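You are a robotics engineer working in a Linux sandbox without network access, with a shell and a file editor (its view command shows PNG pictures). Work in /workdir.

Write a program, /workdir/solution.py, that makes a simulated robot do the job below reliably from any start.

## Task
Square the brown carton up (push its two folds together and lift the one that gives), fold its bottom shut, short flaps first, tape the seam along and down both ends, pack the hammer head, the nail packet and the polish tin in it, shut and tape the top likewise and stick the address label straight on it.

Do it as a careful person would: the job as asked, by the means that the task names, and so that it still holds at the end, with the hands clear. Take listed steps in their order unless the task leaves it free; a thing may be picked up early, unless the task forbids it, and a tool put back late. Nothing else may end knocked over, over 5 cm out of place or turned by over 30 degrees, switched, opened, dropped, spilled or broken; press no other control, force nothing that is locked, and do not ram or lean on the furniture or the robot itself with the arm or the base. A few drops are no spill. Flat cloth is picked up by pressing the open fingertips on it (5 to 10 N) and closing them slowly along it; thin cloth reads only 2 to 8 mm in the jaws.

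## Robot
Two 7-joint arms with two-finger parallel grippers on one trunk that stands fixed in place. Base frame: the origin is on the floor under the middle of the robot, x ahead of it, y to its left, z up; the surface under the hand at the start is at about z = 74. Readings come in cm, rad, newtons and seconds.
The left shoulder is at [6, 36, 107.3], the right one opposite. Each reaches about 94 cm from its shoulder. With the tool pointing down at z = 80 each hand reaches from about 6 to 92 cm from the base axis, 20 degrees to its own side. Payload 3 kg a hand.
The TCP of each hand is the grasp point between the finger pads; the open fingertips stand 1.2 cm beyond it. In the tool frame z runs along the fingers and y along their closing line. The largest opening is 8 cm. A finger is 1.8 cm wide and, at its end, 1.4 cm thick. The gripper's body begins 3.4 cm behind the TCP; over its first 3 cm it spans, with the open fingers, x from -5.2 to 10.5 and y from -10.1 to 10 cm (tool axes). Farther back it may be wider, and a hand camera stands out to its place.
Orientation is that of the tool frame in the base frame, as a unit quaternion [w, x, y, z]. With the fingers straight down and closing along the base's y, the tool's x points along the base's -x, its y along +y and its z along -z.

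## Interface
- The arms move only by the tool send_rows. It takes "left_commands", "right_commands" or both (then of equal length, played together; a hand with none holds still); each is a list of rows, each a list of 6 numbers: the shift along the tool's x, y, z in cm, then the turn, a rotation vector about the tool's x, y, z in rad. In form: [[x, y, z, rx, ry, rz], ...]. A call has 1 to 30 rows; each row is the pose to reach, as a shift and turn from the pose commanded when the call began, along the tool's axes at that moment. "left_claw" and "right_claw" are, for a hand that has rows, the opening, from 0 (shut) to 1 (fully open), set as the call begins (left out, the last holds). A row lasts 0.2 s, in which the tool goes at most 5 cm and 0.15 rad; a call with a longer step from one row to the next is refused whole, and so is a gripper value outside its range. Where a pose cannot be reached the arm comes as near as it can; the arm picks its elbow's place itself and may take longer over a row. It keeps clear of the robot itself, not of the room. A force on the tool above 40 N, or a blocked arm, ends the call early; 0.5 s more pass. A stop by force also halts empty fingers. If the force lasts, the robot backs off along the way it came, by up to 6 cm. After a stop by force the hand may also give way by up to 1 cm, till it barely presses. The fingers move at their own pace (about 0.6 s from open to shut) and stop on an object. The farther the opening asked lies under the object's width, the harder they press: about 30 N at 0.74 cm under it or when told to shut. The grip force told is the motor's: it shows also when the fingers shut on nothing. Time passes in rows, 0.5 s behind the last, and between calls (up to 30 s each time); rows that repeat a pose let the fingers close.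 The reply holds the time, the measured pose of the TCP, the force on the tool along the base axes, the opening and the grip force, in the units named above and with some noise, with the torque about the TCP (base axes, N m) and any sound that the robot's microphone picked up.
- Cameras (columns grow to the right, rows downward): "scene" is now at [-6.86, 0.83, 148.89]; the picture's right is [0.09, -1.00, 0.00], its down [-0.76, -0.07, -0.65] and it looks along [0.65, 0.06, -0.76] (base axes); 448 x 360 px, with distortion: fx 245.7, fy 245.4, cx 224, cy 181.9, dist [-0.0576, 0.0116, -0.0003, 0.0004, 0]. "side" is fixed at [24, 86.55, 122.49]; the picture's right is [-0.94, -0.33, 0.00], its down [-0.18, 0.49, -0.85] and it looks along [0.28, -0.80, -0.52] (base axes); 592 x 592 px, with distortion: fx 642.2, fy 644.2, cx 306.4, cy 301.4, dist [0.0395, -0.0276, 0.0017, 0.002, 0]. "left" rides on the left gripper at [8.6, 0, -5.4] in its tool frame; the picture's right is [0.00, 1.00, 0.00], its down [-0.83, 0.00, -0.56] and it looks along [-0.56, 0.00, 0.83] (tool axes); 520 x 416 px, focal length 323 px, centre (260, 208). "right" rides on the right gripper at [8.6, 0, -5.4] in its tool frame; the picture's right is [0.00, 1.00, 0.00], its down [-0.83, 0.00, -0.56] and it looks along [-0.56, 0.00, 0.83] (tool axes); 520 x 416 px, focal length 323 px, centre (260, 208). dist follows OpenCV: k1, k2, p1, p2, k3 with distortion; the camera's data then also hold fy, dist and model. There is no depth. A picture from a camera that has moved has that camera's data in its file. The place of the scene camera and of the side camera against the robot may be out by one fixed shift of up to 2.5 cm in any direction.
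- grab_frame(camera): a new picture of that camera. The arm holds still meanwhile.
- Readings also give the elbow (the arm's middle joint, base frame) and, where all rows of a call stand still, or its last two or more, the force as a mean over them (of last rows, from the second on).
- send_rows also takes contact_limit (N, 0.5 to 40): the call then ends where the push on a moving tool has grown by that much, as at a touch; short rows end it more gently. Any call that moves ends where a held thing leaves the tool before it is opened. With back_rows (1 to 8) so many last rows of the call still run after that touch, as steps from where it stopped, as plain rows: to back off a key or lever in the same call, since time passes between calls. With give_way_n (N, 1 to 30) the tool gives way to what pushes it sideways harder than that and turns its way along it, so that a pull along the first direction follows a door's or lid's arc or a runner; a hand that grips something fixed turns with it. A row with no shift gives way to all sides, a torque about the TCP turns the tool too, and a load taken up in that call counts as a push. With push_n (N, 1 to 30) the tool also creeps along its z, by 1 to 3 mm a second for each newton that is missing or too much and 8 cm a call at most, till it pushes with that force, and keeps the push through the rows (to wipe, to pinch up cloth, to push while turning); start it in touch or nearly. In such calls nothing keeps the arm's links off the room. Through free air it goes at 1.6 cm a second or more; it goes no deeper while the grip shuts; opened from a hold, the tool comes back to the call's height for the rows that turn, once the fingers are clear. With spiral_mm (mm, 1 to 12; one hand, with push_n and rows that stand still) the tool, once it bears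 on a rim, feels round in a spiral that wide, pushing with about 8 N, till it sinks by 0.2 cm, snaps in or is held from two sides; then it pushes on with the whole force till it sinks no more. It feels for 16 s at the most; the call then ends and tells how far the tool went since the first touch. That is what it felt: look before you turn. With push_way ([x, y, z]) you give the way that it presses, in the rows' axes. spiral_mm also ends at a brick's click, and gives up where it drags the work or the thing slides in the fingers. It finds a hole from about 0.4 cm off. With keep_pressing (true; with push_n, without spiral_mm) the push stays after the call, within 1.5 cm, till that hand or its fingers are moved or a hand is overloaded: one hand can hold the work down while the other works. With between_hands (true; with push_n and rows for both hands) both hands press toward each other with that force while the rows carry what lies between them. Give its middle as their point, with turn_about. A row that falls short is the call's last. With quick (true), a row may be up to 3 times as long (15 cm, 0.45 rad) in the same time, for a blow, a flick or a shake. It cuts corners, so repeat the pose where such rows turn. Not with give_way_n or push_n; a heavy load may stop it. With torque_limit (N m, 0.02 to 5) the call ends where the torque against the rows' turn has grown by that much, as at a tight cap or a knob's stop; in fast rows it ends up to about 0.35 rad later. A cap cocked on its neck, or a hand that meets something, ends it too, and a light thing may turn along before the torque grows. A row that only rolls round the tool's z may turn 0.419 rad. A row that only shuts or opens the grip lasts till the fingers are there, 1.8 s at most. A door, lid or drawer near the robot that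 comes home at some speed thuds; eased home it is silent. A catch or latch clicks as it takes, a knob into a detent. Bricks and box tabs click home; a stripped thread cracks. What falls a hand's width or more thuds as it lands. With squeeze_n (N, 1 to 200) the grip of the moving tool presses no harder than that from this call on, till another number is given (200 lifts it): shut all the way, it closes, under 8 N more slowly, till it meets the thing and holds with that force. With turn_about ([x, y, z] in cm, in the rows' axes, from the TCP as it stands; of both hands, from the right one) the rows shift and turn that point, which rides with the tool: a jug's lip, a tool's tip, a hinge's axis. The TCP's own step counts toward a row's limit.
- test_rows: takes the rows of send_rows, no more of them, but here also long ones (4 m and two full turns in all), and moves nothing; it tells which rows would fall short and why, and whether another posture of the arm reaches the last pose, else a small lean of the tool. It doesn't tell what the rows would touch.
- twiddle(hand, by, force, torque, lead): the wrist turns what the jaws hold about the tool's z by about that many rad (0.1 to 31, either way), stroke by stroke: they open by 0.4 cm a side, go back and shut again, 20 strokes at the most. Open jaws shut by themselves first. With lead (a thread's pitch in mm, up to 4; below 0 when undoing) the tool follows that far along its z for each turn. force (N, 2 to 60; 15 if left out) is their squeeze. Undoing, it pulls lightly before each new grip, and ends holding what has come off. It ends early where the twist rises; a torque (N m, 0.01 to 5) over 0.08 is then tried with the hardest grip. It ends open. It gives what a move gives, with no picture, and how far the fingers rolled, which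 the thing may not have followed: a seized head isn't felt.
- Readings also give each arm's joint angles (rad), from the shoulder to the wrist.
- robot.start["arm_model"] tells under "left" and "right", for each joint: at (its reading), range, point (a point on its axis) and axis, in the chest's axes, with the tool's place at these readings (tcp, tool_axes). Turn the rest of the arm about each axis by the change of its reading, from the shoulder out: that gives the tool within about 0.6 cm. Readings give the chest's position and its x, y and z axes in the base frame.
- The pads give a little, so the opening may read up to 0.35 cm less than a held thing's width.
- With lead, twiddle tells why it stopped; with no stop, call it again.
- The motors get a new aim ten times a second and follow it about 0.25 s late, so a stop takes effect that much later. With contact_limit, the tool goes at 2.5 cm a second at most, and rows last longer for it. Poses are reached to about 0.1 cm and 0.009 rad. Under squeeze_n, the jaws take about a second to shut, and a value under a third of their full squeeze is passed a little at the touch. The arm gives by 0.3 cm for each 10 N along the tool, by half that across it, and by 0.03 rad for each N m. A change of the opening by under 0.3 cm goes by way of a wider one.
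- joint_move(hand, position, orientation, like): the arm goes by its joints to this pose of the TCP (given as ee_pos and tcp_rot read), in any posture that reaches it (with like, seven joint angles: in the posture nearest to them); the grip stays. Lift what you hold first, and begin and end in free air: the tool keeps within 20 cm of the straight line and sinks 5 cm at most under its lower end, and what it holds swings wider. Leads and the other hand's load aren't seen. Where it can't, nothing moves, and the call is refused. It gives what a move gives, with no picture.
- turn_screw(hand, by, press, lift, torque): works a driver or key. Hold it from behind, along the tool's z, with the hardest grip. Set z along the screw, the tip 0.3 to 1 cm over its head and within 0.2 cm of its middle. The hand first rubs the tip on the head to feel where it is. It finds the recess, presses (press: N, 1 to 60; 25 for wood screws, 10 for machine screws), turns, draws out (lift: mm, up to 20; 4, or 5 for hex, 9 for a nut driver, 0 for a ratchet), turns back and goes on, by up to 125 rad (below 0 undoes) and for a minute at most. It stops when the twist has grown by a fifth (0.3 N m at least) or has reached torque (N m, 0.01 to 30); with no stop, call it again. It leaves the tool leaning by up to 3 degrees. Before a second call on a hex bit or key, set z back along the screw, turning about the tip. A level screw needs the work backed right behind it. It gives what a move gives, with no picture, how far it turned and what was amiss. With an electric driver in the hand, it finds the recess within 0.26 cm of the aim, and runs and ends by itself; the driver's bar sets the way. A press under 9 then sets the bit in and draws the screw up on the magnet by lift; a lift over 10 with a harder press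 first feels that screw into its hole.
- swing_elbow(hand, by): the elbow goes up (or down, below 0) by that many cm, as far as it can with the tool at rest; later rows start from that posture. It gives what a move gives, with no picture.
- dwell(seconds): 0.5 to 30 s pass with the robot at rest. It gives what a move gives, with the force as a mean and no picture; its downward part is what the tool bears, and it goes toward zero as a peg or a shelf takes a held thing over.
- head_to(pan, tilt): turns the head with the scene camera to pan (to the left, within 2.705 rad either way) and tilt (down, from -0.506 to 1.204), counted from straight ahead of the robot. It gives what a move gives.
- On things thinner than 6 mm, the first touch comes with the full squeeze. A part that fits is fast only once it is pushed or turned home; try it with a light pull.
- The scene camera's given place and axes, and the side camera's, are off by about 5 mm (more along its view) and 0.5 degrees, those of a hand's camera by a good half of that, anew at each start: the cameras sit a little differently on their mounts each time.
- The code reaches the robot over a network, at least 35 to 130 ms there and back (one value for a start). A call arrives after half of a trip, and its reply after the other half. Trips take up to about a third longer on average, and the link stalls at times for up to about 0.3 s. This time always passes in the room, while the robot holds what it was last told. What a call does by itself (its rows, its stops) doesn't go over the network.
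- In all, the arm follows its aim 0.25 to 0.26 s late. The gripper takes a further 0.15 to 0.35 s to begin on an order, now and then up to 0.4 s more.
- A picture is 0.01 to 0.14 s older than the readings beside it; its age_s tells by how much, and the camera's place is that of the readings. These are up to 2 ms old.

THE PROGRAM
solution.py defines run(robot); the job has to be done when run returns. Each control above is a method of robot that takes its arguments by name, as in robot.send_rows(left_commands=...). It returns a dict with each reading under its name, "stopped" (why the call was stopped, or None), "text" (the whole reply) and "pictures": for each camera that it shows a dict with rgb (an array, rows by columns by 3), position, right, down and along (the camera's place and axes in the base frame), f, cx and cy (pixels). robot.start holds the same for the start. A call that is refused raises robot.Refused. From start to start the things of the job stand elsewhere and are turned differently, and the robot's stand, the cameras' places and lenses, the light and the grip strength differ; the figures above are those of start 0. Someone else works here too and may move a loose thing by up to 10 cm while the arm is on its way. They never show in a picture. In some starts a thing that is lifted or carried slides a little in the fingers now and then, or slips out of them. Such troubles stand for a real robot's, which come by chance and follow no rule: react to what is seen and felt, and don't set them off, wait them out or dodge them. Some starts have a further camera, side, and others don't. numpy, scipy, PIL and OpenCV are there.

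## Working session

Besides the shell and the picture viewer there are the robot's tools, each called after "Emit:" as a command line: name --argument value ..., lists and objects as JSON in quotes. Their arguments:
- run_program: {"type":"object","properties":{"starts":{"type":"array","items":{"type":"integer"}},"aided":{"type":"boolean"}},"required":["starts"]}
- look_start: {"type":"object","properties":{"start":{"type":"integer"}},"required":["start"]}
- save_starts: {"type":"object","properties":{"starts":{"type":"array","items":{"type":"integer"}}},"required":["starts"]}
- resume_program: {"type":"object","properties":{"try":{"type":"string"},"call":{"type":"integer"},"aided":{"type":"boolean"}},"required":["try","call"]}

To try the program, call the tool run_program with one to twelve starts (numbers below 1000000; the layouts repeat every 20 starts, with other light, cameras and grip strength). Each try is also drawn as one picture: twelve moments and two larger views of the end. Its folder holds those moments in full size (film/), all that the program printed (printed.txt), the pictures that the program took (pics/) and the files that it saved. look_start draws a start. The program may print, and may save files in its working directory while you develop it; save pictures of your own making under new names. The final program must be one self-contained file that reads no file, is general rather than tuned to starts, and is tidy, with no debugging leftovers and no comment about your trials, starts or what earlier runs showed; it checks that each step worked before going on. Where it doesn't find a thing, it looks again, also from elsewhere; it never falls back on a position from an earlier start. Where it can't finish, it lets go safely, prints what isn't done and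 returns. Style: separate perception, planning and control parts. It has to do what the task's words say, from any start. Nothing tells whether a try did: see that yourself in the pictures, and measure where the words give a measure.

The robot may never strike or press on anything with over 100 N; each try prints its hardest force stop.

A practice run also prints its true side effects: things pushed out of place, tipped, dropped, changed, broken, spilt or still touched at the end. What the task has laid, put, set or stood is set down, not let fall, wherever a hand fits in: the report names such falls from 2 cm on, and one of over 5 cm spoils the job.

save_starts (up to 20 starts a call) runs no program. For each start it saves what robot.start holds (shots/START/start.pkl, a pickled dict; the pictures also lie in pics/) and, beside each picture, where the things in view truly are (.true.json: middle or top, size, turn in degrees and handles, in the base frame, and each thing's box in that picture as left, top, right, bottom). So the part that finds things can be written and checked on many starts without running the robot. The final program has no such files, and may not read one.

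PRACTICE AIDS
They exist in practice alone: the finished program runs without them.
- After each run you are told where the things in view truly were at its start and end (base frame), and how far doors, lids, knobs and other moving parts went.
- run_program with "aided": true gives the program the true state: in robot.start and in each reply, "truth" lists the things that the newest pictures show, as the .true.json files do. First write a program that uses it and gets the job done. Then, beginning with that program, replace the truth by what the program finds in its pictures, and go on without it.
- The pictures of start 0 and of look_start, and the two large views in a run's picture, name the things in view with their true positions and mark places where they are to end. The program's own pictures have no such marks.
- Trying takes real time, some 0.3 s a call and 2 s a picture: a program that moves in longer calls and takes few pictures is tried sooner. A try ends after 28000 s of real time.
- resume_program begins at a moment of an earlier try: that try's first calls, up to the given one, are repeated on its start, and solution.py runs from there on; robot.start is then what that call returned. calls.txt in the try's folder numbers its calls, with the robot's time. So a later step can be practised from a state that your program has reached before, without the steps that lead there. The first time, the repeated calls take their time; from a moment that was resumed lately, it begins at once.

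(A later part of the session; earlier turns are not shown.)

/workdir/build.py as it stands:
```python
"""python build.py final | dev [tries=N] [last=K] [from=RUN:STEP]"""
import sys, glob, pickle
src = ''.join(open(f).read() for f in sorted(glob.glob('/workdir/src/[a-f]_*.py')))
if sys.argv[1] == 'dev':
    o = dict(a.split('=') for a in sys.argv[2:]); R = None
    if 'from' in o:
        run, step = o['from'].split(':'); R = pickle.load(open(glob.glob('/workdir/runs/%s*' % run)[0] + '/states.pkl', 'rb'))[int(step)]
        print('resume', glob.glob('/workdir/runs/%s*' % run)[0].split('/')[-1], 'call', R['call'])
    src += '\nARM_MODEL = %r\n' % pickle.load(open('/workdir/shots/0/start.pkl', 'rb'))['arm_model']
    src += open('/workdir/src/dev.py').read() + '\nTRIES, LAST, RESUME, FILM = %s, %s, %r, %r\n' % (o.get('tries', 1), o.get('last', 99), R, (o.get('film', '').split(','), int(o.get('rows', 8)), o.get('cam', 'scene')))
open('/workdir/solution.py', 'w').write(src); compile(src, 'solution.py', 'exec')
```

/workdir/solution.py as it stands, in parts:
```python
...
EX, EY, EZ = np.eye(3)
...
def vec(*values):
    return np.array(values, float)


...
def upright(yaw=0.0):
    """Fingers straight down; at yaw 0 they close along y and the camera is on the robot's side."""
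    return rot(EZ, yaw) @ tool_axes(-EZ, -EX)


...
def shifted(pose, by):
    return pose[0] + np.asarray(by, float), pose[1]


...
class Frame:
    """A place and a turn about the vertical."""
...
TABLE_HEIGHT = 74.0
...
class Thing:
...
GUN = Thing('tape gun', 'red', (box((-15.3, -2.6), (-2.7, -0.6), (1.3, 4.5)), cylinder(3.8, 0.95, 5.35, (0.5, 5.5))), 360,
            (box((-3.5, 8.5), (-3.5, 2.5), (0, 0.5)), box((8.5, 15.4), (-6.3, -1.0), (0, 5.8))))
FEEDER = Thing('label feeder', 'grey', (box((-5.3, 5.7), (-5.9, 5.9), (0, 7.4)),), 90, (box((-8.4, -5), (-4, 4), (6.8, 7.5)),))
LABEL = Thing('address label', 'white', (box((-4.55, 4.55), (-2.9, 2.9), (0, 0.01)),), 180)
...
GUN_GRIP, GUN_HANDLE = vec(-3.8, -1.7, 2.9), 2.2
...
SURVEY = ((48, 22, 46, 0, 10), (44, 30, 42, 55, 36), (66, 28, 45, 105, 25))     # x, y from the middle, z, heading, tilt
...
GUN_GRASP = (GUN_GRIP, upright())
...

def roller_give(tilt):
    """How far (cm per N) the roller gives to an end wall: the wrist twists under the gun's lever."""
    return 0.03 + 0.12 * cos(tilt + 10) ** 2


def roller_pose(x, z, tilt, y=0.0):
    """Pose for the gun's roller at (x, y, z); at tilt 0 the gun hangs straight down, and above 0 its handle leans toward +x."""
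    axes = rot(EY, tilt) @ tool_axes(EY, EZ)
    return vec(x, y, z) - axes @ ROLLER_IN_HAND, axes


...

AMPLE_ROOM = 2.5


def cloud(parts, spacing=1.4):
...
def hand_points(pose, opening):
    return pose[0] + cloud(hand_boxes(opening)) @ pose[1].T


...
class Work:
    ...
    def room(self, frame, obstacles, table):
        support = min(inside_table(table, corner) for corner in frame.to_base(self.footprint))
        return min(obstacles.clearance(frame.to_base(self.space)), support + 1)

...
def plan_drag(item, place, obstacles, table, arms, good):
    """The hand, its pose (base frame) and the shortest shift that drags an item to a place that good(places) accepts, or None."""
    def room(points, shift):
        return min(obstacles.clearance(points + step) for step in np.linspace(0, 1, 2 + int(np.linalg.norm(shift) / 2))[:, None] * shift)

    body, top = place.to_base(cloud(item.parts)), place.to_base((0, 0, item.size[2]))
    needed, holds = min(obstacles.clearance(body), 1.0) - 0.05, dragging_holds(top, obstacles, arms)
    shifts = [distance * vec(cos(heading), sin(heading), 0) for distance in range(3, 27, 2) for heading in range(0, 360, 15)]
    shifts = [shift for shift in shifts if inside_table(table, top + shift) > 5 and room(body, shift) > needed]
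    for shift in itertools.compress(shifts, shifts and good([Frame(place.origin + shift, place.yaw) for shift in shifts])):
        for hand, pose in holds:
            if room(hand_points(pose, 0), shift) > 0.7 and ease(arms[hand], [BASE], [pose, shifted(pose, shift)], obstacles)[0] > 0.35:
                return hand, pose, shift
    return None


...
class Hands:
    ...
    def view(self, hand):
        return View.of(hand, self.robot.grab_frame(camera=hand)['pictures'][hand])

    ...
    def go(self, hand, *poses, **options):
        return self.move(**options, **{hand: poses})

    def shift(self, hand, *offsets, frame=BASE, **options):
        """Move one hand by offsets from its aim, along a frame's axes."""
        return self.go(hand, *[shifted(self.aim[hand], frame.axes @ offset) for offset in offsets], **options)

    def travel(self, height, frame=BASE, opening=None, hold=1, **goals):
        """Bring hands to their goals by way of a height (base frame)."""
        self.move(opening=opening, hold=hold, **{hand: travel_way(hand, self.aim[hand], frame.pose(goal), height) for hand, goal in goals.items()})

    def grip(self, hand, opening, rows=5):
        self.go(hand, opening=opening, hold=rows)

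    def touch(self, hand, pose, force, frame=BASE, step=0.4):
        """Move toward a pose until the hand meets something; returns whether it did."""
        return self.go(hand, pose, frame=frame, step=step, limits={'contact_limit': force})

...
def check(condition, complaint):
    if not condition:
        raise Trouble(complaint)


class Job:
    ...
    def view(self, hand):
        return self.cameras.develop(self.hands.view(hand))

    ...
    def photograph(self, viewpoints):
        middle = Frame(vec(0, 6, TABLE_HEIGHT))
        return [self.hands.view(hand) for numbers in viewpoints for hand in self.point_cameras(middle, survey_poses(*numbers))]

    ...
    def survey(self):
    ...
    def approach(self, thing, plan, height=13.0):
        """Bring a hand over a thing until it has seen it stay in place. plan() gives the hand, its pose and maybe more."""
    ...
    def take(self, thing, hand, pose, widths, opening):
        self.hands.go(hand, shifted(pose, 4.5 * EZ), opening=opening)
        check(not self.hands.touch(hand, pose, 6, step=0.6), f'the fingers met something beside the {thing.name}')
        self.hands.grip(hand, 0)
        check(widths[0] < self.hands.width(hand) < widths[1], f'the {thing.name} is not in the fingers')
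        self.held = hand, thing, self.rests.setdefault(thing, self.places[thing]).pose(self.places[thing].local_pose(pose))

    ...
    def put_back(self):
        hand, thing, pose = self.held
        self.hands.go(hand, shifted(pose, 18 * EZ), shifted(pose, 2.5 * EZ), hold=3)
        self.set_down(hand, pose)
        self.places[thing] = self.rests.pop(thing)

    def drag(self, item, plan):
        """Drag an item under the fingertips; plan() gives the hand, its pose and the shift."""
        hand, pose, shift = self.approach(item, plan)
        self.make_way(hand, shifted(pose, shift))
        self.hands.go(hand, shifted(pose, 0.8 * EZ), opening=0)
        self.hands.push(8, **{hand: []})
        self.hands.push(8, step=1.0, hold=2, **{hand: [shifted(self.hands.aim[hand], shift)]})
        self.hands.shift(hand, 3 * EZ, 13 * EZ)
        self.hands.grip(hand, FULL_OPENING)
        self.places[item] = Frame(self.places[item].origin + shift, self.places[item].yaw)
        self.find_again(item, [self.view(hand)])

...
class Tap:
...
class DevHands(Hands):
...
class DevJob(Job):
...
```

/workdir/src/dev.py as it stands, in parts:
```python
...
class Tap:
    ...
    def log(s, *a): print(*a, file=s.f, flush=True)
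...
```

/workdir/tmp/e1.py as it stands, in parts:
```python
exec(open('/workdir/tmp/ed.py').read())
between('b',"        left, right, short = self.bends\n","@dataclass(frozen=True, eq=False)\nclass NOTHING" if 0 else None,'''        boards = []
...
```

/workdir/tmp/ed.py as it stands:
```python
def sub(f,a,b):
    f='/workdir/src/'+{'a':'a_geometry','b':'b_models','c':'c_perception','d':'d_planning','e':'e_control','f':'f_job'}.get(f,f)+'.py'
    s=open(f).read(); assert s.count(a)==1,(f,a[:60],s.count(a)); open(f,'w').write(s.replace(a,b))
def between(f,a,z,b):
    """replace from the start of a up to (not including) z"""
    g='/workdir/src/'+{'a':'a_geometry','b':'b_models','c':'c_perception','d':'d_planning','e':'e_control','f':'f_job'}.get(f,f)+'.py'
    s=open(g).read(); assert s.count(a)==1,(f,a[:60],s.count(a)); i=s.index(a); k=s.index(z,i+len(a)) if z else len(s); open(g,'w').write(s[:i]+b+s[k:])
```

```bash
cd /workdir && cat > tmp/h6.py <<'E'
import glob,re
for r in sorted(glob.glob('/workdir/runs/05[0-5]*/log.txt')):
    L=[l for l in open(r) if ' send ' in l]; o=[]
    for a,b,c in zip(L,L[1:],L[2:]):
        m=lambda l: re.search(r'R\[([^]]*)\] F\[([^]]*)\] T([\d.]+) w([\d.-]+)',l)
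        if m(a) and m(b) and ' c ' in a and 4.6<float(m(a)[4])<5 and 2<float(m(b)[4])<2.4:
            o.append('z%.1f Fz%.1f T%s>%s'%(float(m(b)[1].split()[2]),float(m(b)[2].split()[2]),m(b)[3],m(c)[4]))
    if o: print(r.split('/')[-2],' | '.join(o))
E
python tmp/h6.py
```

```text
050_start0 z2.6 Fz3.5 T0.27>2.18
050_start3 z2.5 Fz0.6 T0.12>2.17
050_start5 z2.6 Fz6.1 T0.40>0.00
052_start3 z2.7 Fz1.9 T0.22>2.17
053_start3 z3.1 Fz-0.2 T0.24>2.20
054_start20 z2.9 Fz0.2 T0.26>2.20 | z2.8 Fz5.7 T0.35>2.20
054_start21 z2.6 Fz0.4 T0.12>2.17 | z3.0 Fz2.4 T0.20>2.17
054_start22 z2.6 Fz-0.1 T0.10>2.21 | z2.7 Fz0.5 T0.12>2.19
054_start24 z2.6 Fz0.8 T0.13>2.19 | z2.8 Fz0.5 T0.14>2.18
054_start26 z2.6 Fz-0.3 T0.25>2.20
054_start28 z2.9 Fz0.2 T0.04>2.19 | z2.9 Fz0.8 T0.38>2.20 | z3.0 Fz-0.1 T0.11>2.18
054_start29 z2.3 Fz2.4 T0.22>2.23 | z2.8 Fz1.7 T0.16>2.20 | z2.8 Fz6.0 T0.30>2.20
055_start23 z2.9 Fz-0.8 T0.09>2.16 | z2.8 Fz0.1 T0.09>2.20 | z2.8 Fz5.0 T0.35>2.16
055_start25 z2.8 Fz3.3 T0.28>2.18 | z2.7 Fz1.2 T0.24>2.18
055_start30 z2.8 Fz5.7 T0.41>0.00 | z3.0 Fz1.0 T0.38>2.20 | z3.0 Fz0.9 T0.22>2.18
055_start31 z3.0 Fz0.4 T0.20>2.18 | z2.8 Fz1.6 T0.17>2.22 | z2.9 Fz-0.4 T0.28>2.18
055_start33 z2.8 Fz-0.1 T0.04>2.20
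055_start34 z3.0 Fz4.0 T0.30>2.19 | z2.9 Fz-0.2 T0.22>2.18
055_start36 z3.0 Fz0.6 T0.22>2.21 | z2.9 Fz0.7 T0.10>2.21 | z2.7 Fz0.7 T0.26>2.18
055_start37 z3.1 Fz1.6 T0.27>2.20 | z3.1 Fz0.1 T0.05>2.20
055_start39 z2.9 Fz1.5 T0.28>2.18 | z3.0 Fz1.3 T0.14>2.21
```

```bash
cd /workdir && cat > tmp/e2.py <<'E'
exec(open('/workdir/tmp/ed.py').read())
# ---- dragging with the fingertips a little apart
sub('f',"self.hands.go(hand, shifted(pose, 0.8 * EZ), opening=0)","self.hands.go(hand, shifted(pose, 0.8 * EZ), opening=DRAG_OPENING)")
sub('d',"room(hand_points(pose, 0), shift)","room(hand_points(pose, DRAG_OPENING), shift)")
sub('d',"AMPLE_ROOM = 2.5\n","AMPLE_ROOM = 2.5\nDRAG_OPENING = 0.6\n")
# ---- the gun's other side
sub('b',"""FEEDER = Thing(""","""FLIPPED_GUN = replace(GUN, **{field: tuple(part * (1, -1, -1) + (0, -3.4, 5.8) for part in getattr(GUN, field)) for field in ('parts', 'others')})
FEEDER = Thing(""")
sub('d',"""def roller_give(tilt):""","""def handing_poses(turn=0.0):
    \"\"\"The gun hanging from the right hand, and the left hand on its handle's end, turned about the handle.\"\"\"
    position, axes = roller_pose(0, 4, 0)
    return {'right': (position, axes), 'left': (position + 10.2 * EZ, upright(turn - 90))}


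def roller_give(tilt):""")
E
python tmp/e2.py; cat > dev/e40.py <<'E'
def run(robot):
    tap = Tap(robot); job = tap.job = DevJob(tap); job.tap = tap; job.hands = hands = DevHands(tap); job.hands.job = job
    job.survey()
    def flip():
        rest = job.rests[GUN]; frame = Frame(vec(rest.origin[0], rest.origin[1] + 6, TABLE_HEIGHT))
        hands.shift('right', 2 * EZ, 16 * EZ)
        hands.go('right', shifted(handing_poses()['right'], 3 * EZ), handing_poses()['right'], frame=frame)
        hands.travel(TABLE_HEIGHT + 42, frame, 4.8, hold=3, left=shifted(handing_poses()['left'], 5 * EZ))
        tap.grab_frame(camera='scene')
        check(not hands.touch('left', handing_poses()['left'], 5, frame, 0.6), 'met')
        hands.grip('left', 0)
        hands.grip('right', 6)
        hands.shift('right', -9 * EY, frame=frame)
        hands.go('left', *[handing_poses(t)['left'] for t in (90, 180)], frame=frame, hold=3)
        tap.grab_frame(camera='scene')
        check(not hands.touch('right', handing_poses()['right'], 5, frame, 0.6), 'met')
        hands.grip('right', 0)
        hands.grip('left', 4.8)
        hands.shift('left', 8 * EZ, (0, 35, 8))
        tap.grab_frame(camera='scene')
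        job.put_back()
    for k in range(2):
        hand, pose = job.approach(GUN, lambda: ('right', job.places[GUN].pose(GUN_GRASP)), 17) if k == 0 else ('right', pose)
        job.take(GUN, hand, pose, (GUN_HANDLE - 0.4, GUN_HANDLE + 0.4), 4.8)
        flip()
        hands.go('right', shifted(pose, 17 * EZ), opening=8, hold=3); job.view('right'); job.photograph(SURVEY[:1])
        hands.travel(job.height, right=shifted(pose, 17 * EZ), left=(vec(44, 50, 109), upright()))
E
python build.py dev && cat dev/e40.py >> solution.py && python -c "compile(open('/workdir/solution.py').read(),'s','exec')"
```

```text
(no output)
```

Emit:
run_program --starts '[0]' --aided true

```text
start 0: the program crashed; ended at 65 s after 25 calls; force stops 0; side effects: order gun is still touched; picture: runs/056_start0/film.png
truly, at the start (base frame, cm): brown carton middle [51.0, 19.0, 74.2], turned -90.0 degrees; hammer head middle [41.1, 45.2, 75.5], turned -103.0 degrees; brown carton inside top [47.0, 19.0, 81.3], turned -90.0 degrees; nail packet middle [50.7, 35.5, 75.4], turned -49.0 degrees; polish tin middle [45.3, -30.5, 75.6], turned -61.0 degrees; address label middle [61.3, 43.0, 81.5], turned -90.0 degrees; brown carton back top flap middle [59.1, 5.0, 75.1], turned to 0.0 degrees (shut 90.0, open 0.0); brown carton back wall middle [51.0, 5.0, 75.1], turned to 178.0 degrees (shut 90.0, open 0.0); red tape gun middle [57.4, -16.6, 76.9], turned 10.0 degrees; brown carton back bottom flap middle [42.9, 5.0, 75.1], turned to 0.0 degrees (shut 90.0, open 0.0); brown carton front top flap middle [59.1, 19.0, 74.2], turned to 0.0 degrees (shut 90.0, open 0.0); brown carton left top flap middle [58.7, 22.0, 74.8], turned to 0.0 degrees (shut 90.0, open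 0.0); brown carton left wall middle [51.0, 22.0, 74.8], turned to 2.0 degrees (shut 90.0, open 0.0); brown carton left bottom flap middle [43.3, 22.0, 74.8], turned to 0.0 degrees (shut 90.0, open 0.0); brown carton front bottom flap middle [42.9, 19.0, 74.2], turned to 0.0 degrees (shut 90.0, open 0.0); label feeder middle [65.1, 43.0, 77.7], turned -90.0 degrees
truly, at the end (base frame, cm): brown carton middle [51.0, 19.0, 74.2], turned -90.0 degrees; hammer head middle [41.1, 45.2, 75.5], turned -103.0 degrees; brown carton inside top [47.0, 19.0, 81.3], turned -90.0 degrees; nail packet middle [50.7, 35.5, 75.4], turned -49.0 degrees; polish tin middle [45.3, -30.5, 75.6], turned -61.0 degrees; address label middle [61.3, 43.0, 81.5], turned -90.0 degrees; red tape gun middle [59.3, -8.6, 92.3], turned 89.0 degrees; brown carton back top flap middle [59.1, 5.0, 75.1], turned to 0.0 degrees (shut 90.0, open 0.0); brown carton right wall middle [51.0, 2.0, 74.4], turned to 2.0 degrees (shut 90.0, open 0.0); brown carton back wall middle [51.0, 5.0, 75.1], turned to 178.0 degrees (shut 90.0, open 0.0); brown carton back bottom flap middle [42.9, 5.0, 75.1], turned to 0.0 degrees (shut 90.0, open 0.0); leaflet middle [85.9, 12.0, 87.3], turned -90.0 degrees; brown carton front top flap middle [59.1, 19.0, 74.2], turned to 0.0 degrees (shut 90.0, open 0.0); brown carton left top flap middle [58.7, 22.0, 74.8], turned to 0.0 degrees (shut 90.0, open 0.0); brown carton left wall middle [51.0, 22.0, 74.8], turned to 2.0 degrees (shut 90.0, open 0.0); brown carton front bottom flap middle [42.9, 19.0, 74.2], turned to 0.0 degrees (shut 90.0, open 0.0)
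truly, parts that move: brown carton back top flap turns from 90 (shut) to 0 (open) degrees: 0 at the start, 0 to 0 on the way, 0 at the end; brown carton back wall turns from 90 (shut) to 0 (open) degrees: 178 at the start, 178 to 178 on the way, 178 at the end; brown carton back bottom flap turns from 90 (shut) to 0 (open) degrees: 0 at the start, 0 to 0 on the way, 0 at the end; brown carton front top flap turns from 90 (shut) to 0 (open) degrees: 0 at the start, 0 to 0 on the way, 0 at the end; brown carton left top flap turns from 90 (shut) to 0 (open) degrees: 0 at the start, 0 to 0 on the way, 0 at the end; brown carton left wall turns from 90 (shut) to 0 (open) degrees: 2 at the start, 2 to 2 on the way, 2 at the end; brown carton left bottom flap turns from 90 (shut) to 0 (open) degrees: 0 at the start, 0 to 0 on the way, 0 at the end; brown carton front bottom flap turns from 90 (shut) to 0 (open) degrees: 0 at the start, 0 to 0 on the way, 0 at the end
Traceback (most recent call last):
  File "solution.py", line 2016, in run
    flip()
    ~~~~^^
  File "solution.py", line 2007, in flip
    check(not hands.touch('right', handing_poses()['right'], 5, frame, 0.6), 'met')
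    ~~~~~^^^^^^^^^^^^^^^^^^^^^^^^^^^^^^^^^^^^^^^^^^^^^^^^^^^^^^^^^^^^^^^^^^^^^^^^^^
  File "solution.py", line 1271, in check
    raise Trouble(complaint)
<run_path>.Trouble: met
```

```bash
cd /workdir; ls; wc -l src/*.py; cat src/f_job.py
```

```text
bak
build.py
dev
pics
runs
shots
solution.py
src
start0
tmp
   158 src/a_geometry.py
   178 src/b_models.py
   348 src/c_perception.py
   437 src/d_planning.py
    97 src/dev.py
   141 src/e_control.py
   628 src/f_job.py
  1987 total


# ======================================================================================================
# The job
# ======================================================================================================

def check(condition, complaint):
    if not condition:
        raise Trouble(complaint)


class Job:
    """The steps of the job, each of which looks first, acts and then checks its result."""

    def __init__(self, robot):
        self.hands = Hands(robot)
        self.first_views = [View.of(hand, picture) for hand, picture in robot.start['pictures'].items() if hand in SIDE]
        self.arms = {hand: Arm(robot.start['arm_model'][hand], vec(*robot.start['chest position'])) for hand in SIDE}
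        self.cameras = self.table = self.site = self.carton = None
        self.expected = None    # the state that the carton is being brought into
        self.pinning = False    # whether the left hand is holding the flaps down
        self.places = {}        # the frame of each thing that lies on the table
        self.held = None        # the hand that carries something, that thing and the pose for putting it back
        self.rests = {}         # where each thing lay that was taken up and is not back yet

    def steps(self):
        return [('find the things', self.survey),
                ('square the carton up', self.square_up),
                ('stand the carton on its top', self.stand_up),
                ('fold the short bottom flaps', self.fold_short_flaps),
                ('turn the seam into reach', self.spin),
                ('shut and tape the bottom', self.shut_and_tape),
                ('turn the carton upright', self.overturn),
                ('spread the long top flaps', self.splay),
                *[(f'pack the {item.name}', lambda item=item: self.pack(item)) for item in ITEMS],
                ('fold the short top flaps', self.fold_short_flaps),
                ('shut and tape the top', self.shut_and_tape),
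                ('stick the label on', self.label)]

    # ---- looking

    @property
    def height(self):
        """The height at which the hands pass over the carton and the small things."""
        tops = [np.vstack(carton.bulk)[:, 2].max() for carton in (self.carton, self.expected) if carton]
        return max([TABLE_HEIGHT + FEEDER_TOP] + tops) + HEADROOM

    def view(self, hand):
        return self.cameras.develop(self.hands.view(hand))

    def parts(self, *leaving_out):
        """The parts of all that is on the table, but for some things."""
        parts = [part for thing, place in self.places.items() if thing not in leaving_out for part in place.place(thing.bulk)]
        return parts + (self.carton.bulk if self.carton and FLAT not in leaving_out else [])

    def point_cameras(self, frame, poses):
        """Bring the hands that are free to their poses, each on its own side; returns those hands."""
        poses = {hand: pose for hand, pose in poses.items() if hand == 'right' or not self.pinning}
        for hand, pose in poses.items():
            if SIDE[hand] * (self.hands.aim[hand][0] - frame.origin)[1] < -12:
                self.hands.travel(self.height, frame, **{hand: pose})
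        self.hands.travel(self.height, frame, FULL_OPENING, hold=3, **poses)
        return list(poses)

    def photograph(self, viewpoints):
        middle = Frame(vec(0, 6, TABLE_HEIGHT))
        return [self.hands.view(hand) for numbers in viewpoints for hand in self.point_cameras(middle, survey_poses(*numbers))]

    def find(self, thing, views, reach=None):
        """Look for a thing in some views, within a reach of its last place or anywhere, and note where it is."""
        allowed = on_table(self.table) & (within(self.places[thing], reach) if reach else True)
        arguments = (views, TABLE_HEIGHT, self.parts(thing), allowed)
        found = (find_feeder(*arguments) if thing is FEEDER else find_flat(*arguments, self.places.get(FLAT)) if thing is FLAT
                 else find_thing(thing, *arguments))
        if found:
            self.places[thing] = found
        return found

    def find_again(self, thing, views):
        """Look for a thing near its last place, and then all over the table."""
        found = self.find(thing, views, 14)
        for viewpoints in (SURVEY, SECOND_SURVEY):
            if not found:
                views = views + [self.cameras.develop(view) for view in self.photograph(viewpoints)]
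                found = self.find(thing, views)
        check(found, f'the {thing.name} is not to be seen')
        return found

    def look_out(self):
        """Views from opposite corners of the site, by the hands that are free."""
        hands = self.point_cameras(lookout_frame(self.site), lookout_poses())
        for hand in hands:
            self.hands.unwind(hand)
        return [self.view(hand) for hand in hands]

    def look_at_carton(self, *alternatives):
        """Find the carton as it should be now, as it was, or in one of some other states; returns the views."""
        guesses, views = [guess for guess in (self.expected, self.carton, *alternatives) if guess], self.look_out()
        known = hand_parts(self.hands.pose('left'), self.hands.width('left')) if self.pinning else ()
        found = find_carton(views, guesses, known)
        if not found:
            views += [self.cameras.develop(view) for view in self.photograph(SURVEY)]
            found = find_carton(views, guesses, known)
        check(found, 'the carton does not look as it should')
        self.carton, self.expected = found, None
        return views

    def sees_inside(self, item):
        """Look down into the carton for an item."""
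        pose = self.carton.frame.pose(viewpoint((-3, 0, 33), 0, 20))
        self.make_way('left', pose)
        self.hands.travel(self.height, opening=FULL_OPENING, hold=3, left=pose)
        return coloured_area([self.view('left')], item.colour, self.carton.frame.moved(3.5 * EZ), LENGTH / 2 - 1, WIDTH / 2 - 1) > 9

    def survey(self):
        views, wanted = list(self.first_views), (LEAFLET, FEEDER, GUN, FLAT, TIN, PACKET, HAMMER)
        for viewpoints in (SURVEY, SECOND_SURVEY):
            views += self.photograph(viewpoints)
            self.cameras, self.places = Cameras(views, TABLE_HEIGHT), {}
            developed = [self.cameras.develop(view) for view in views]
            self.table = find_table(developed, TABLE_HEIGHT)
            missing = [thing.name for thing in wanted if not self.find(thing, developed)]
            if not missing:
                break
        check(not missing, 'not found: ' + ', '.join(missing))

    def choose_site(self, work, yaws):
        """The best frame for some work: clear of what must stay put and, if that can be, of the items and near the carton."""
        near = self.carton.frame if self.carton else self.places[FLAT]
        items = [Obstacles(place.place(item.parts)) for item, place in self.places.items() if item in ITEMS]

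        def cost(frame):
            return 0.005 * frame.gap(near) + 0.1 * sum(item.clearance(frame.to_base(work.low_space)) < 1 for item in items)

        self.site = work.best_frame(self.arms, Obstacles(self.parts(FLAT, *ITEMS)), self.table, yaws, cost)

    # ---- handling loose things

    def make_way(self, hand, goal):
        """Park the other hand if it stands near the way to a goal."""
        other, = set(SIDE) - {hand}
        if not self.pinning and SIDE[hand] * (goal[0] - self.hands.aim[other][0])[1] < 33:
            aside = np.clip(SIDE[other] * goal[0][1] + 34, 54, 68)
            self.hands.travel(self.height, **{other: (vec(44, aside * SIDE[other], TABLE_HEIGHT + 35), upright())})

    def approach(self, thing, plan, height=13.0):
        """Bring a hand over a thing until it has seen it stay in place. plan() gives the hand, its pose and maybe more."""
        for _ in range(4):
            planned = plan()
            check(planned, f'no hand gets at the {thing.name}')
            hand, pose, *more = planned
            before = self.places[thing]
            self.make_way(hand, pose)
            over = shifted(pose, height * EZ)
            self.hands.travel(self.height, opening=FULL_OPENING, hold=3, **{hand: over})
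            now = self.find_again(thing, [self.view(hand)]).nearest_turn(before, min(thing.period, 180) if thing in ITEMS else 360)
            if before.gap(now) < 1.2 and abs(now.yaw - before.yaw) < 10 and np.allclose(self.hands.aim[hand][0], over[0], atol=1):
                return hand, now.pose(before.local_pose(pose)), *more
        raise Trouble(f'the {thing.name} does not stay in one place')

    def take(self, thing, hand, pose, widths, opening):
        self.hands.go(hand, shifted(pose, 4.5 * EZ), opening=opening)
        check(not self.hands.touch(hand, pose, 6, step=0.6), f'the fingers met something beside the {thing.name}')
        self.hands.grip(hand, 0)
        check(widths[0] < self.hands.width(hand) < widths[1], f'the {thing.name} is not in the fingers')
        self.held = hand, thing, self.rests.setdefault(thing, self.places[thing]).pose(self.places[thing].local_pose(pose))

    def set_down(self, hand, pose):
        """Lower what a hand holds until it, or the hand, is borne, and let go."""
        self.hands.touch(hand, shifted(pose, -1.5 * EZ), 3)
        self.hands.grip(hand, self.hands.width(hand) + 1.0, 4)
        self.held = None
        self.hands.shift(hand, 14 * EZ)

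    def put_back(self):
        hand, thing, pose = self.held
        self.hands.go(hand, shifted(pose, 18 * EZ), shifted(pose, 2.5 * EZ), hold=3)
        self.set_down(hand, pose)
        self.places[thing] = self.rests.pop(thing)

    def drag(self, item, plan):
        """Drag an item under the fingertips; plan() gives the hand, its pose and the shift."""
        hand, pose, shift = self.approach(item, plan)
        self.make_way(hand, shifted(pose, shift))
        self.hands.go(hand, shifted(pose, 0.8 * EZ), opening=DRAG_OPENING)
        self.hands.push(8, **{hand: []})
        self.hands.push(8, step=1.0, hold=2, **{hand: [shifted(self.hands.aim[hand], shift)]})
        self.hands.shift(hand, 3 * EZ, 13 * EZ)
        self.hands.grip(hand, FULL_OPENING)
        self.places[item] = Frame(self.places[item].origin + shift, self.places[item].yaw)
        self.find_again(item, [self.view(hand)])

    def clear_away(self, items, space, bulk):
        """Drag items out of a space (points), to where a hand can lift them beside some bulk. Returns whether any needed it."""
        def good(item, places, room, *ignored):
            grasps = plan_grasps(item, places, Obstacles(self.parts(FLAT, item, *ignored) + bulk), self.arms)
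            return [grasp and Obstacles(place.place(item.parts)).clearance(space) > room for place, grasp in zip(places, grasps)]

        def plan(item, *ignored):
            return plan_drag(item, self.places[item], Obstacles(self.parts(item, *ignored)), self.table, self.arms,
                             lambda places: good(item, places, 2.2, *ignored))

        for drags in range(6):
            misplaced = [item for item in items if not good(item, [self.places[item]], 1.0)[0]]
            if not misplaced:
                return drags > 0
            item = max(misplaced, key=lambda item: self.places[item].gap(self.site))
            if not plan(item):
                past_others = plan(item, *ITEMS)
                check(past_others, f'there is no free place for the {item.name}')
                lane = np.vstack([self.places[item].to_base(1.5 * cloud(item.parts)) + share * past_others[2] for share in np.linspace(0, 1, 9)])
                self.clear_away([other for other in items if other is not item], np.vstack([space, lane]), bulk)
            self.drag(item, lambda: plan(item))
        raise Trouble('the items stay in the way')

    # ---- squaring up

    def lay_out(self):
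        work = squaring_work()
        self.choose_site(work, (-15, -10, -5, 0))
        for _ in range(5):
            flat = self.places[FLAT]
            turn = wrap(self.site.yaw - flat.yaw)
            in_place = flat.gap(self.site) < 0.9 and abs(turn) < 3
            goal = flat if in_place else Frame(self.site.origin, flat.yaw + np.clip(turn, -100, 100))
            way, swept = plan_slide(flat, goal, self.parts(FLAT, *ITEMS), self.parts(FLAT, LEAFLET, FEEDER, GUN), self.table)
            self.clear_away(ITEMS, np.vstack([swept, self.site.to_base(work.low_space)]), [])
            if self.find_again(FLAT, self.look_out()).gap(flat) > 1.2:
                continue
            if in_place:
                return
            self.slide(self.places[FLAT], way)
            self.find_again(FLAT, self.look_out())
        raise Trouble('the flat carton did not follow the fingers')

    def slide(self, flat, way):
        hands = self.hands
        hands.travel(self.height, flat, 2.5, **sliding_poses(way[-1].yaw - flat.yaw, 2.2))
        hands.push(8, left=[], right=[])
        for first in range(0, len(way), 20):
            grip, part = {hand: flat.local_pose(hands.aim[hand]) for hand in SIDE}, way[first:first + 20]
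            hands.push(8, step=2.0, swing=0.1, hold=2, **together(*[held_at(frame, grip) for frame in part]))
            flat = self.places[FLAT] = part[-1]

    def break_open(self, flat):
        """Push the flat carton's folds together and lift the right one, which gives."""
        hands = self.hands
        hands.travel(self.height, flat, 4.8, **fold_grip(1.1, 0.8))
        hands.move(flat, step=0.4, **together(fold_grip(1.1), fold_grip(0.5)))
        hands.move(flat, step=0.15, hold=3, **together(fold_grip(-0.3)))
        check(2 < hands.load('left', 'right') < 24, 'the folds are not between the fingers')
        slack = (10 - hands.load('left', 'right')) * FOLD_GIVE
        hands.move(flat, step=0.15, **together(fold_grip(-0.3 - slack)))
        hands.shift('right', 1.2 * EZ, step=0.3)
        hands.move(flat, step=0.1, hold=5, **together(opening_poses(*OPENING[0, :-1], 1.22 + slack)))
        hands.move(flat, step=0.15, **together(opening_poses(*OPENING[0])))
        self.expected = Carton(flat, (30,))
        hands.move(flat, hold=3, **opening_way(OPENING[:4]))
        check(1.5 < hands.load('left', 'right') < 15, 'the fold did not give')

    def square_up(self):
        """Open the carton and bend its walls past square, since they spring back."""
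        hands = self.hands
        if self.carton:
            middle = self.site.to_local(self.carton.frame.origin)[1]
            flat, keys = self.carton.frame.moved(-middle * EY), reopening_keys(self.carton.bends[0], middle)
            hands.travel(self.height, flat, 4.8, **opening_poses(*keys[0, :-1], -1.5))
< truncated lines 288-372 >
        check(abs(self.carton.frame.yaw - end.yaw) < 10 and self.carton.frame.gap(end) < 3, 'the carton did not turn with its flap')

    def splay(self):
        """Bend the long flaps outward until they stay level, so that a hand can reach deep into the carton."""
        self.hands.travel(self.height, self.carton.frame, 4, **splaying_poses(10, 9))
        self.sweep(splaying_poses, (10, 6), (-10, 5.5), (-30, 5), *[(angle, 4.2) for angle in range(-50, -156, -15)])
        self.hands.wait(10)
        self.sweep(splaying_poses, *[(angle, 4.5) for angle in range(-140, -49, 15)], (-40, 9))
        self.expected = replace(self.carton, bends=SPREAD)
        self.look_at_carton()
        check(max(self.carton.bends[:2]) < -70, 'the long flaps did not stay spread')

    def fold_long_flaps(self, *which):
        """Raise the long flaps on the sides of some hands if they are spread, fold them and hold them down."""
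        def raising(*key):
            return {hand: raising_poses(*key)[hand] for hand in which}

        def folding(*key):
            return {hand: long_flap_poses(self.carton.stance, *key)[hand] for hand in which}

        start = min(bend for hand, bend in zip(SIDE, self.carton.bends) if hand in which)
        if start < -50:
            self.hands.travel(self.height, self.carton.frame, 4, **raising(-102, 8))
            self.sweep(raising, *[(angle, np.interp(angle, (-75, -40), (6.4, 5.5))) for angle in np.linspace(-102, 8, 9)])
            self.hands.wait(5)
            self.sweep(raising, (-15, 5.5), (-35, 5.5), (-45, 8.5))
        start = np.clip(start, -20, 0) - 22
        self.hands.travel(self.height, self.carton.frame, 1.0, **folding(start, 9))
        self.sweep(folding, (start, 5.5))
        jammed = self.sweep(folding, (-10, 5.5), (15, 5), (30, 5), (45, 5), (60, 5), (75, 4.6), limits={'contact_limit': 16})
        check(not jammed, 'the long flaps catch on the short ones')
        self.sweep(folding, (85, 4.2), (93, 4))
        self.hands.wait(10)

    def shut_long_flaps(self):
        """Fold both long flaps, and end with the left hand pressing on both, astride the seam."""
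        hands, frame, stance = self.hands, self.carton.frame, self.carton.stance

        def straddle(*key):
            return {'left': straddling_pose(stance, *key)}

        if self.carton.bends[0] < -50:
            # The contents keep the short flaps from being creased enough to stay level, so one hand holds them down.
            hands.travel(self.height, frame, FULL_OPENING, left=holding_pose(3))
            hands.go('left', holding_pose(-0.7), frame=frame, step=0.8)
            self.fold_long_flaps('right')
            hands.push(12, keep=True, right=[])
            hands.shift('left', (0, 1, 3), (0, 9, 10), frame=frame)
            self.fold_long_flaps('left')
        else:
            self.fold_long_flaps('left', 'right')
            hands.push(12, keep=True, right=[])
        hands.go('left', *[long_flap_poses(stance, *key)['left'] for key in ((60, 5), (30, 5), (0, 6), (-10, 8))], frame=frame, step=1.0)
        hands.travel(frame.origin[2] + stance.top + 10, frame, STRADDLE_OPENING, **straddle(-10, 8))
        self.sweep(straddle, (-5, 6), (20, 5.2), (40, 5), (60, 4.5), (75, 4.2), (88, 3.8))
        self.pin()
        check(abs(frame.to_local(hands.pose('left')[0])[2] - straddle(90, 3.8)['left'][0][2]) < 0.7, 'the long flaps do not lie flat')
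        hands.shift('right', (1, -1, 3), (3, -8, 8), frame=frame)
        self.carton = replace(self.carton, bends=SHUT)

    def pin(self):
        self.hands.push(17, keep=True, left=[])
        self.pinning = True

    # ---- taping

    def roller(self):
        """Where the right hand means the gun's roller to be, in the carton's frame."""
        position, axes = self.carton.frame.local_pose(self.hands.aim['right'])
        return position + axes @ ROLLER_IN_HAND

    def roll(self, *keys, force=None, way=None, **options):
        """Take the roller through (x, z, tilt) keys, pressing along a way if a force is given."""
        poses, frame = [roller_pose(*key) for key in keys], self.carton.frame
        if force:
            return self.hands.push(force, unit(way), frame, **{'step': 0.5, 'hold': 3, **options}, right=poses)
        return self.hands.go('right', *poses, frame=frame, **{'step': 0.4, 'swing': 0.05, 'hold': 4, **options})

    def drag_on_roller(self):
        return (self.carton.frame.axes.T @ self.hands.force('right'))[0]

    def roll_along_wall(self, end, *keys):
        """Feel for the far (1) or the near (-1) wall and press the roller along it through (z, tilt) keys; returns the wall's x."""
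        met = self.hands.touch('right', roller_pose(self.roller()[0] - 3.2 * end, *keys[0]), 2.5, self.carton.frame, 0.25)
        check(met, 'the roller does not meet the wall')
        touching, depth = self.roller()[0], TAPE_PRESSURE * roller_give(keys[0][1])
        for z, tilt in keys:
            for _ in range(4):
                self.roll((touching - end * depth, z, tilt))
                missing = TAPE_PRESSURE - end * self.drag_on_roller()
                if abs(missing) < 1.0 or missing > 0 and depth == MOST_GIVE:
                    break
                depth = min(depth + missing * roller_give(tilt), MOST_GIVE)
            check(3 < end * self.drag_on_roller() < 9, 'the roller does not bear on the wall')
        return touching - end * ROLLER_RADIUS

    def tape_far_end(self):
        """Roll up the far wall and over its edge; returns the edge's x."""
        top, low = self.carton.stance.top, leg_end(self.carton.stance)
        self.roll(*taping_keys(self.carton.stance)[:3], step=4, swing=0.12)
        edge = self.roll_along_wall(1, (low, FAR_TILT), (low + 1.3, FAR_TILT), (low + 2.6, FAR_TILT), (top - 0.6, TOP_TILT))
        self.roll((self.roller()[0], top + 0.5, TOP_TILT), (edge + 0.1, top + 1.3, TOP_TILT), (edge, top + 1.8, TOP_TILT))
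        for inward in (0.5, 1.0, 1.6):
            self.roll((self.roller()[0], top + 2, TOP_TILT), (edge - inward, top + 2, TOP_TILT), (edge - inward, top + 1.5, TOP_TILT), hold=1)
            self.roll((edge - inward, top + 1.5, TOP_TILT), force=7, way=-EZ, hold=6)
            if self.drag_on_roller() < 1.8:
                return edge
        raise Trouble('the roller does not get over the far edge')

    def roll_on_top(self, x, tilt):
        self.roll((x, self.roller()[2], tilt), force=7, way=-EZ)
        check(abs(self.drag_on_roller()) < 3.5 and abs(self.roller()[2] - ROLLER_RADIUS - self.carton.stance.top) < 2, 'the roller does not run on the seam')

    def tape_seam(self, edge):
        """Roll to the near edge; on the way the left hand moves aside. Returns the height of the roller's middle on the lid."""
        for x in (7.5, 5):
            self.roll_on_top(x, TOP_TILT)
        level, way = self.roller()[2] + 0.2, steadying_way(self.carton.stance)
        if self.carton.frame.to_local(self.hands.aim['left'][0])[1] < 3:
            self.hands.go('left', *way, frame=self.carton.frame, step=2)
            self.pin()
        for x, tilt in ((-3, -20), (edge + 1.2, EDGE_TILT)):
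            self.roll_on_top(x, tilt)
        return level

    def tape_near_end(self, edge, level):
        """Roll off the near edge and down the wall, and tip the gun up until its blade cuts the tape."""
        top, low, clear = level - ROLLER_RADIUS, leg_end(self.carton.stance), edge - ROLLER_RADIUS - 0.8
        self.roll((edge - 0.6, self.roller()[2], EDGE_TILT), (clear, self.roller()[2], EDGE_TILT - 8), (clear, top - 1.4, NEAR_TILT))
        wall = self.roll_along_wall(-1, *[(z, NEAR_TILT) for z in (top - 1.4, top - 0.7, low + 2, low + 0.3)])
        self.roll((self.roller()[0], low + 1, -55))
        wall += 0.4
        for tilt in (-45, -41, -39, -37, -35, -34, -33, -32):
            self.hands.go('right', cutting_pose(wall, low + 1, tilt), frame=self.carton.frame, step=0.5, swing=0.05, hold=2)
            if self.hands.heard('snap'):
                break
            wall += 0.1 * (3.5 + self.drag_on_roller())
        check(self.hands.heard('snap'), 'the tape was not cut')
        self.roll(*taping_keys(self.carton.stance)[-3:], step=3, swing=0.12, hold=1)

    def run_gun(self):
        self.look_at_carton()
        hand, pose = self.approach(GUN, lambda: ('right', self.places[GUN].pose(GUN_GRASP)), 17)
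        self.take(GUN, hand, pose, (GUN_HANDLE - 0.4, GUN_HANDLE + 0.4), 4.8)
        self.hands.shift(hand, 2 * EZ, (10 + self.carton.stance.top) * EZ, hold=3)
        near_edge = self.tape_far_end() - 2 * END
        self.tape_near_end(near_edge, self.tape_seam(near_edge))
        self.put_back()

    def shut_and_tape(self):
        if self.carton.bends == SHUT:
            self.hands.travel(self.height, self.carton.frame, STRADDLE_OPENING, left=shifted(straddling_pose(self.carton.stance, 90, 3.8), 0.6 * EZ))
            self.pin()
        else:
            self.shut_long_flaps()
        self.persist('run the tape gun over the seam', self.run_gun, self.free_hand)
        self.hands.shift('left', (0, 2, 4), frame=self.carton.frame)
        self.pinning = False
        self.look_at_carton()
        for end in (1, -1):
            self.hands.travel(self.height, self.carton.frame, hold=3, right=end_viewpoint(self.carton.stance, end))
            seam, leg = measure_tape(self.view('right'), self.carton, end)
            self.note('tape', end, round(seam, 2), round(leg, 2))
            check(seam > 0.85 and leg > 0.75, 'the tape does not run along the seam and down both ends')

    def note(self, *what):
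        pass

    # ---- packing

    def bring(self, item):
        """Carry an item into the carton and set it down there."""
        hands, frame = self.hands, self.carton.frame

        def plan():
            return plan_grasps(item, [self.places[item]], Obstacles(self.parts(item)), self.arms)[0]

        if not plan():
            self.clear_away([other for other in ITEMS if other in self.places], frame.origin[None], self.carton.bulk)
        hand, pose = self.approach(item, plan)
        self.take(item, hand, pose, (item.size[2] - 0.6, item.size[1] + 0.6), grasp_opening(item))
        x, y, yaw = PACKING[item]
        aside = frame.to_local(pose[0])[1]
        height = CARRY_HEIGHT if abs(aside) > 15 else CARRY_HEIGHT + 7
        hands.travel(TABLE_HEIGHT + height, frame, **{hand: (vec(x, np.sign(aside) * 16, height), upright(yaw))})
        hands.go(hand, *[(vec(x, y, z), upright(yaw)) for z in (height, UPRIGHT.top - 1)], frame=frame, step=3, hold=3)
        check(hands.width(hand) > 2, f'the {item.name} slipped out')
        self.set_down(hand, frame.pose((vec(x, y, UPRIGHT.top - 3), upright(yaw))))

    def pack(self, item):
        if not (item in self.rests and self.sees_inside(item)):
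            self.bring(item)
            check(self.sees_inside(item), f'the {item.name} is not in the carton')
        self.look_at_carton()
        del self.places[item]

    # ---- labelling

    def label(self):
        hands = self.hands
        hand, _ = self.approach(FEEDER, lambda: ('left', self.places[FEEDER].pose((vec(-4, 0, FEEDER_TOP), upright()))), 11)
        feeder, frame = self.places[FEEDER], self.carton.frame
        around, held = label_scoop()
        hands.travel(TABLE_HEIGHT + 20, feeder, 2.2, left=shifted(around, (-3.5, 0, 0)))
        hands.go('left', around, frame=feeder, step=0.8, hold=2)
        hands.go('left', around, held, frame=feeder, step=0.35, hold=4, opening=0)
        hands.shift('left', (0.3, 0, 2), (1.5, 0, 5), (2, 0, 10), frame=feeder, step=0.5, hold=2)
        hands.travel(TABLE_HEIGHT + 22, frame, left=label_laying_pose(5.9, 8))
        hands.go('left', *[label_laying_pose(*key) for key in ((6.3, 5.8), (7.2, 4.5), (7.8, 3.5))], frame=frame, step=0.4, hold=2)
        check(coloured_area([self.view('left')], LABEL.colour, frame.moved(LABEL_PLACE + 3 * EX), 2, 3) > 5, 'the label is not in the fingers')
        hands.travel(self.height, frame, 0, right=shifted(label_pinning_pose(5), (0, -2, 0)))
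        hands.go('right', label_pinning_pose(0.8), frame=frame, step=1.5)
        hands.push(6, keep=True, right=[])
        hands.grip('left', 1.6, 4)
        hands.shift('left', (-1, 0.5, 0), (-2.5, 1.5, 0), (-4, 4, 1), frame=frame, step=0.4)
        hands.shift('right', 4 * EZ, step=1.5)
        hands.travel(self.height, lookout_frame(self.site), FULL_OPENING, left=lookout_poses()['left'])
        for x in (3.3, 1.1, -1.1, -3.3):
            hands.travel(frame.origin[2] + UPRIGHT.top + 5, frame, 1.6, right=tip_at(LABEL_PLACE + vec(x, 0, 0.6), upright()))
            hands.push(6, right=[])
        views = self.look_at_carton()
        frame = self.carton.frame
        label = find_thing(LABEL, views, frame.origin[2] + UPRIGHT.top, (), within(frame, 11))
        check(label, 'the label is not on the carton')
        self.note('label', frame.to_local(label.origin), wrap(label.yaw - frame.yaw, 180))
        check(abs(wrap(label.yaw - frame.yaw, 180)) < 5, 'the label is not straight')

    # ---- trying again

    def persist(self, name, step, recover):
        """Try a step up to three times, with a recovery before each new try."""
        for tried in range(3):
            try:
                if tried:
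                    recover()
                return step()
            except Trouble as trouble:
                print(f'Trying to {name}: {trouble}.')
        raise Trouble(f'three tries to {name} failed')

    def free_hand(self):
        """Put back what a hand still carries."""
        if self.held and self.hands.width(self.held[0]) > 1:
            hand, frame = self.held[0], self.carton.frame
            x, _, z = frame.to_local(self.hands.aim[hand][0])
            self.hands.shift(hand, (np.clip(x / 6, -2, 2), 0, 1), (np.clip(x / 6, -2, 2), 0, max(self.carton.stance.top + 22 - z, 9)), frame=frame, step=2)
            self.put_back()
        self.held = None

    def let_go(self):
        """Put back what a hand still carries and draw both hands out of the work."""
        self.free_hand()
        self.pinning = False
        self.hands.move(step=1.0, **{hand: [shifted(pose, -4 * pose[1][:, 2])] for hand, pose in self.hands.aim.items()})

    def recover(self):
        """Let go, and see what state the carton is in."""
        self.let_go()
        last = self.expected or self.carton
        if last:
            self.look_at_carton(*[replace(last, bends=bends) for bends in (STANDING_STATES if last.stance else LYING_STATES)])
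            if not self.carton.stance and self.carton.bends[0] < 12:
                self.places[FLAT], self.carton = self.carton.frame, None


def run(robot):
    job = Job(robot)
    steps = job.steps()
    try:
        while steps:
            job.persist(*steps[0], job.recover)
            del steps[0]
    except Trouble:
        print('Not done: ' + '; '.join(name for name, _ in steps) + '.')
        with contextlib.suppress(Trouble):
            job.let_go()
```

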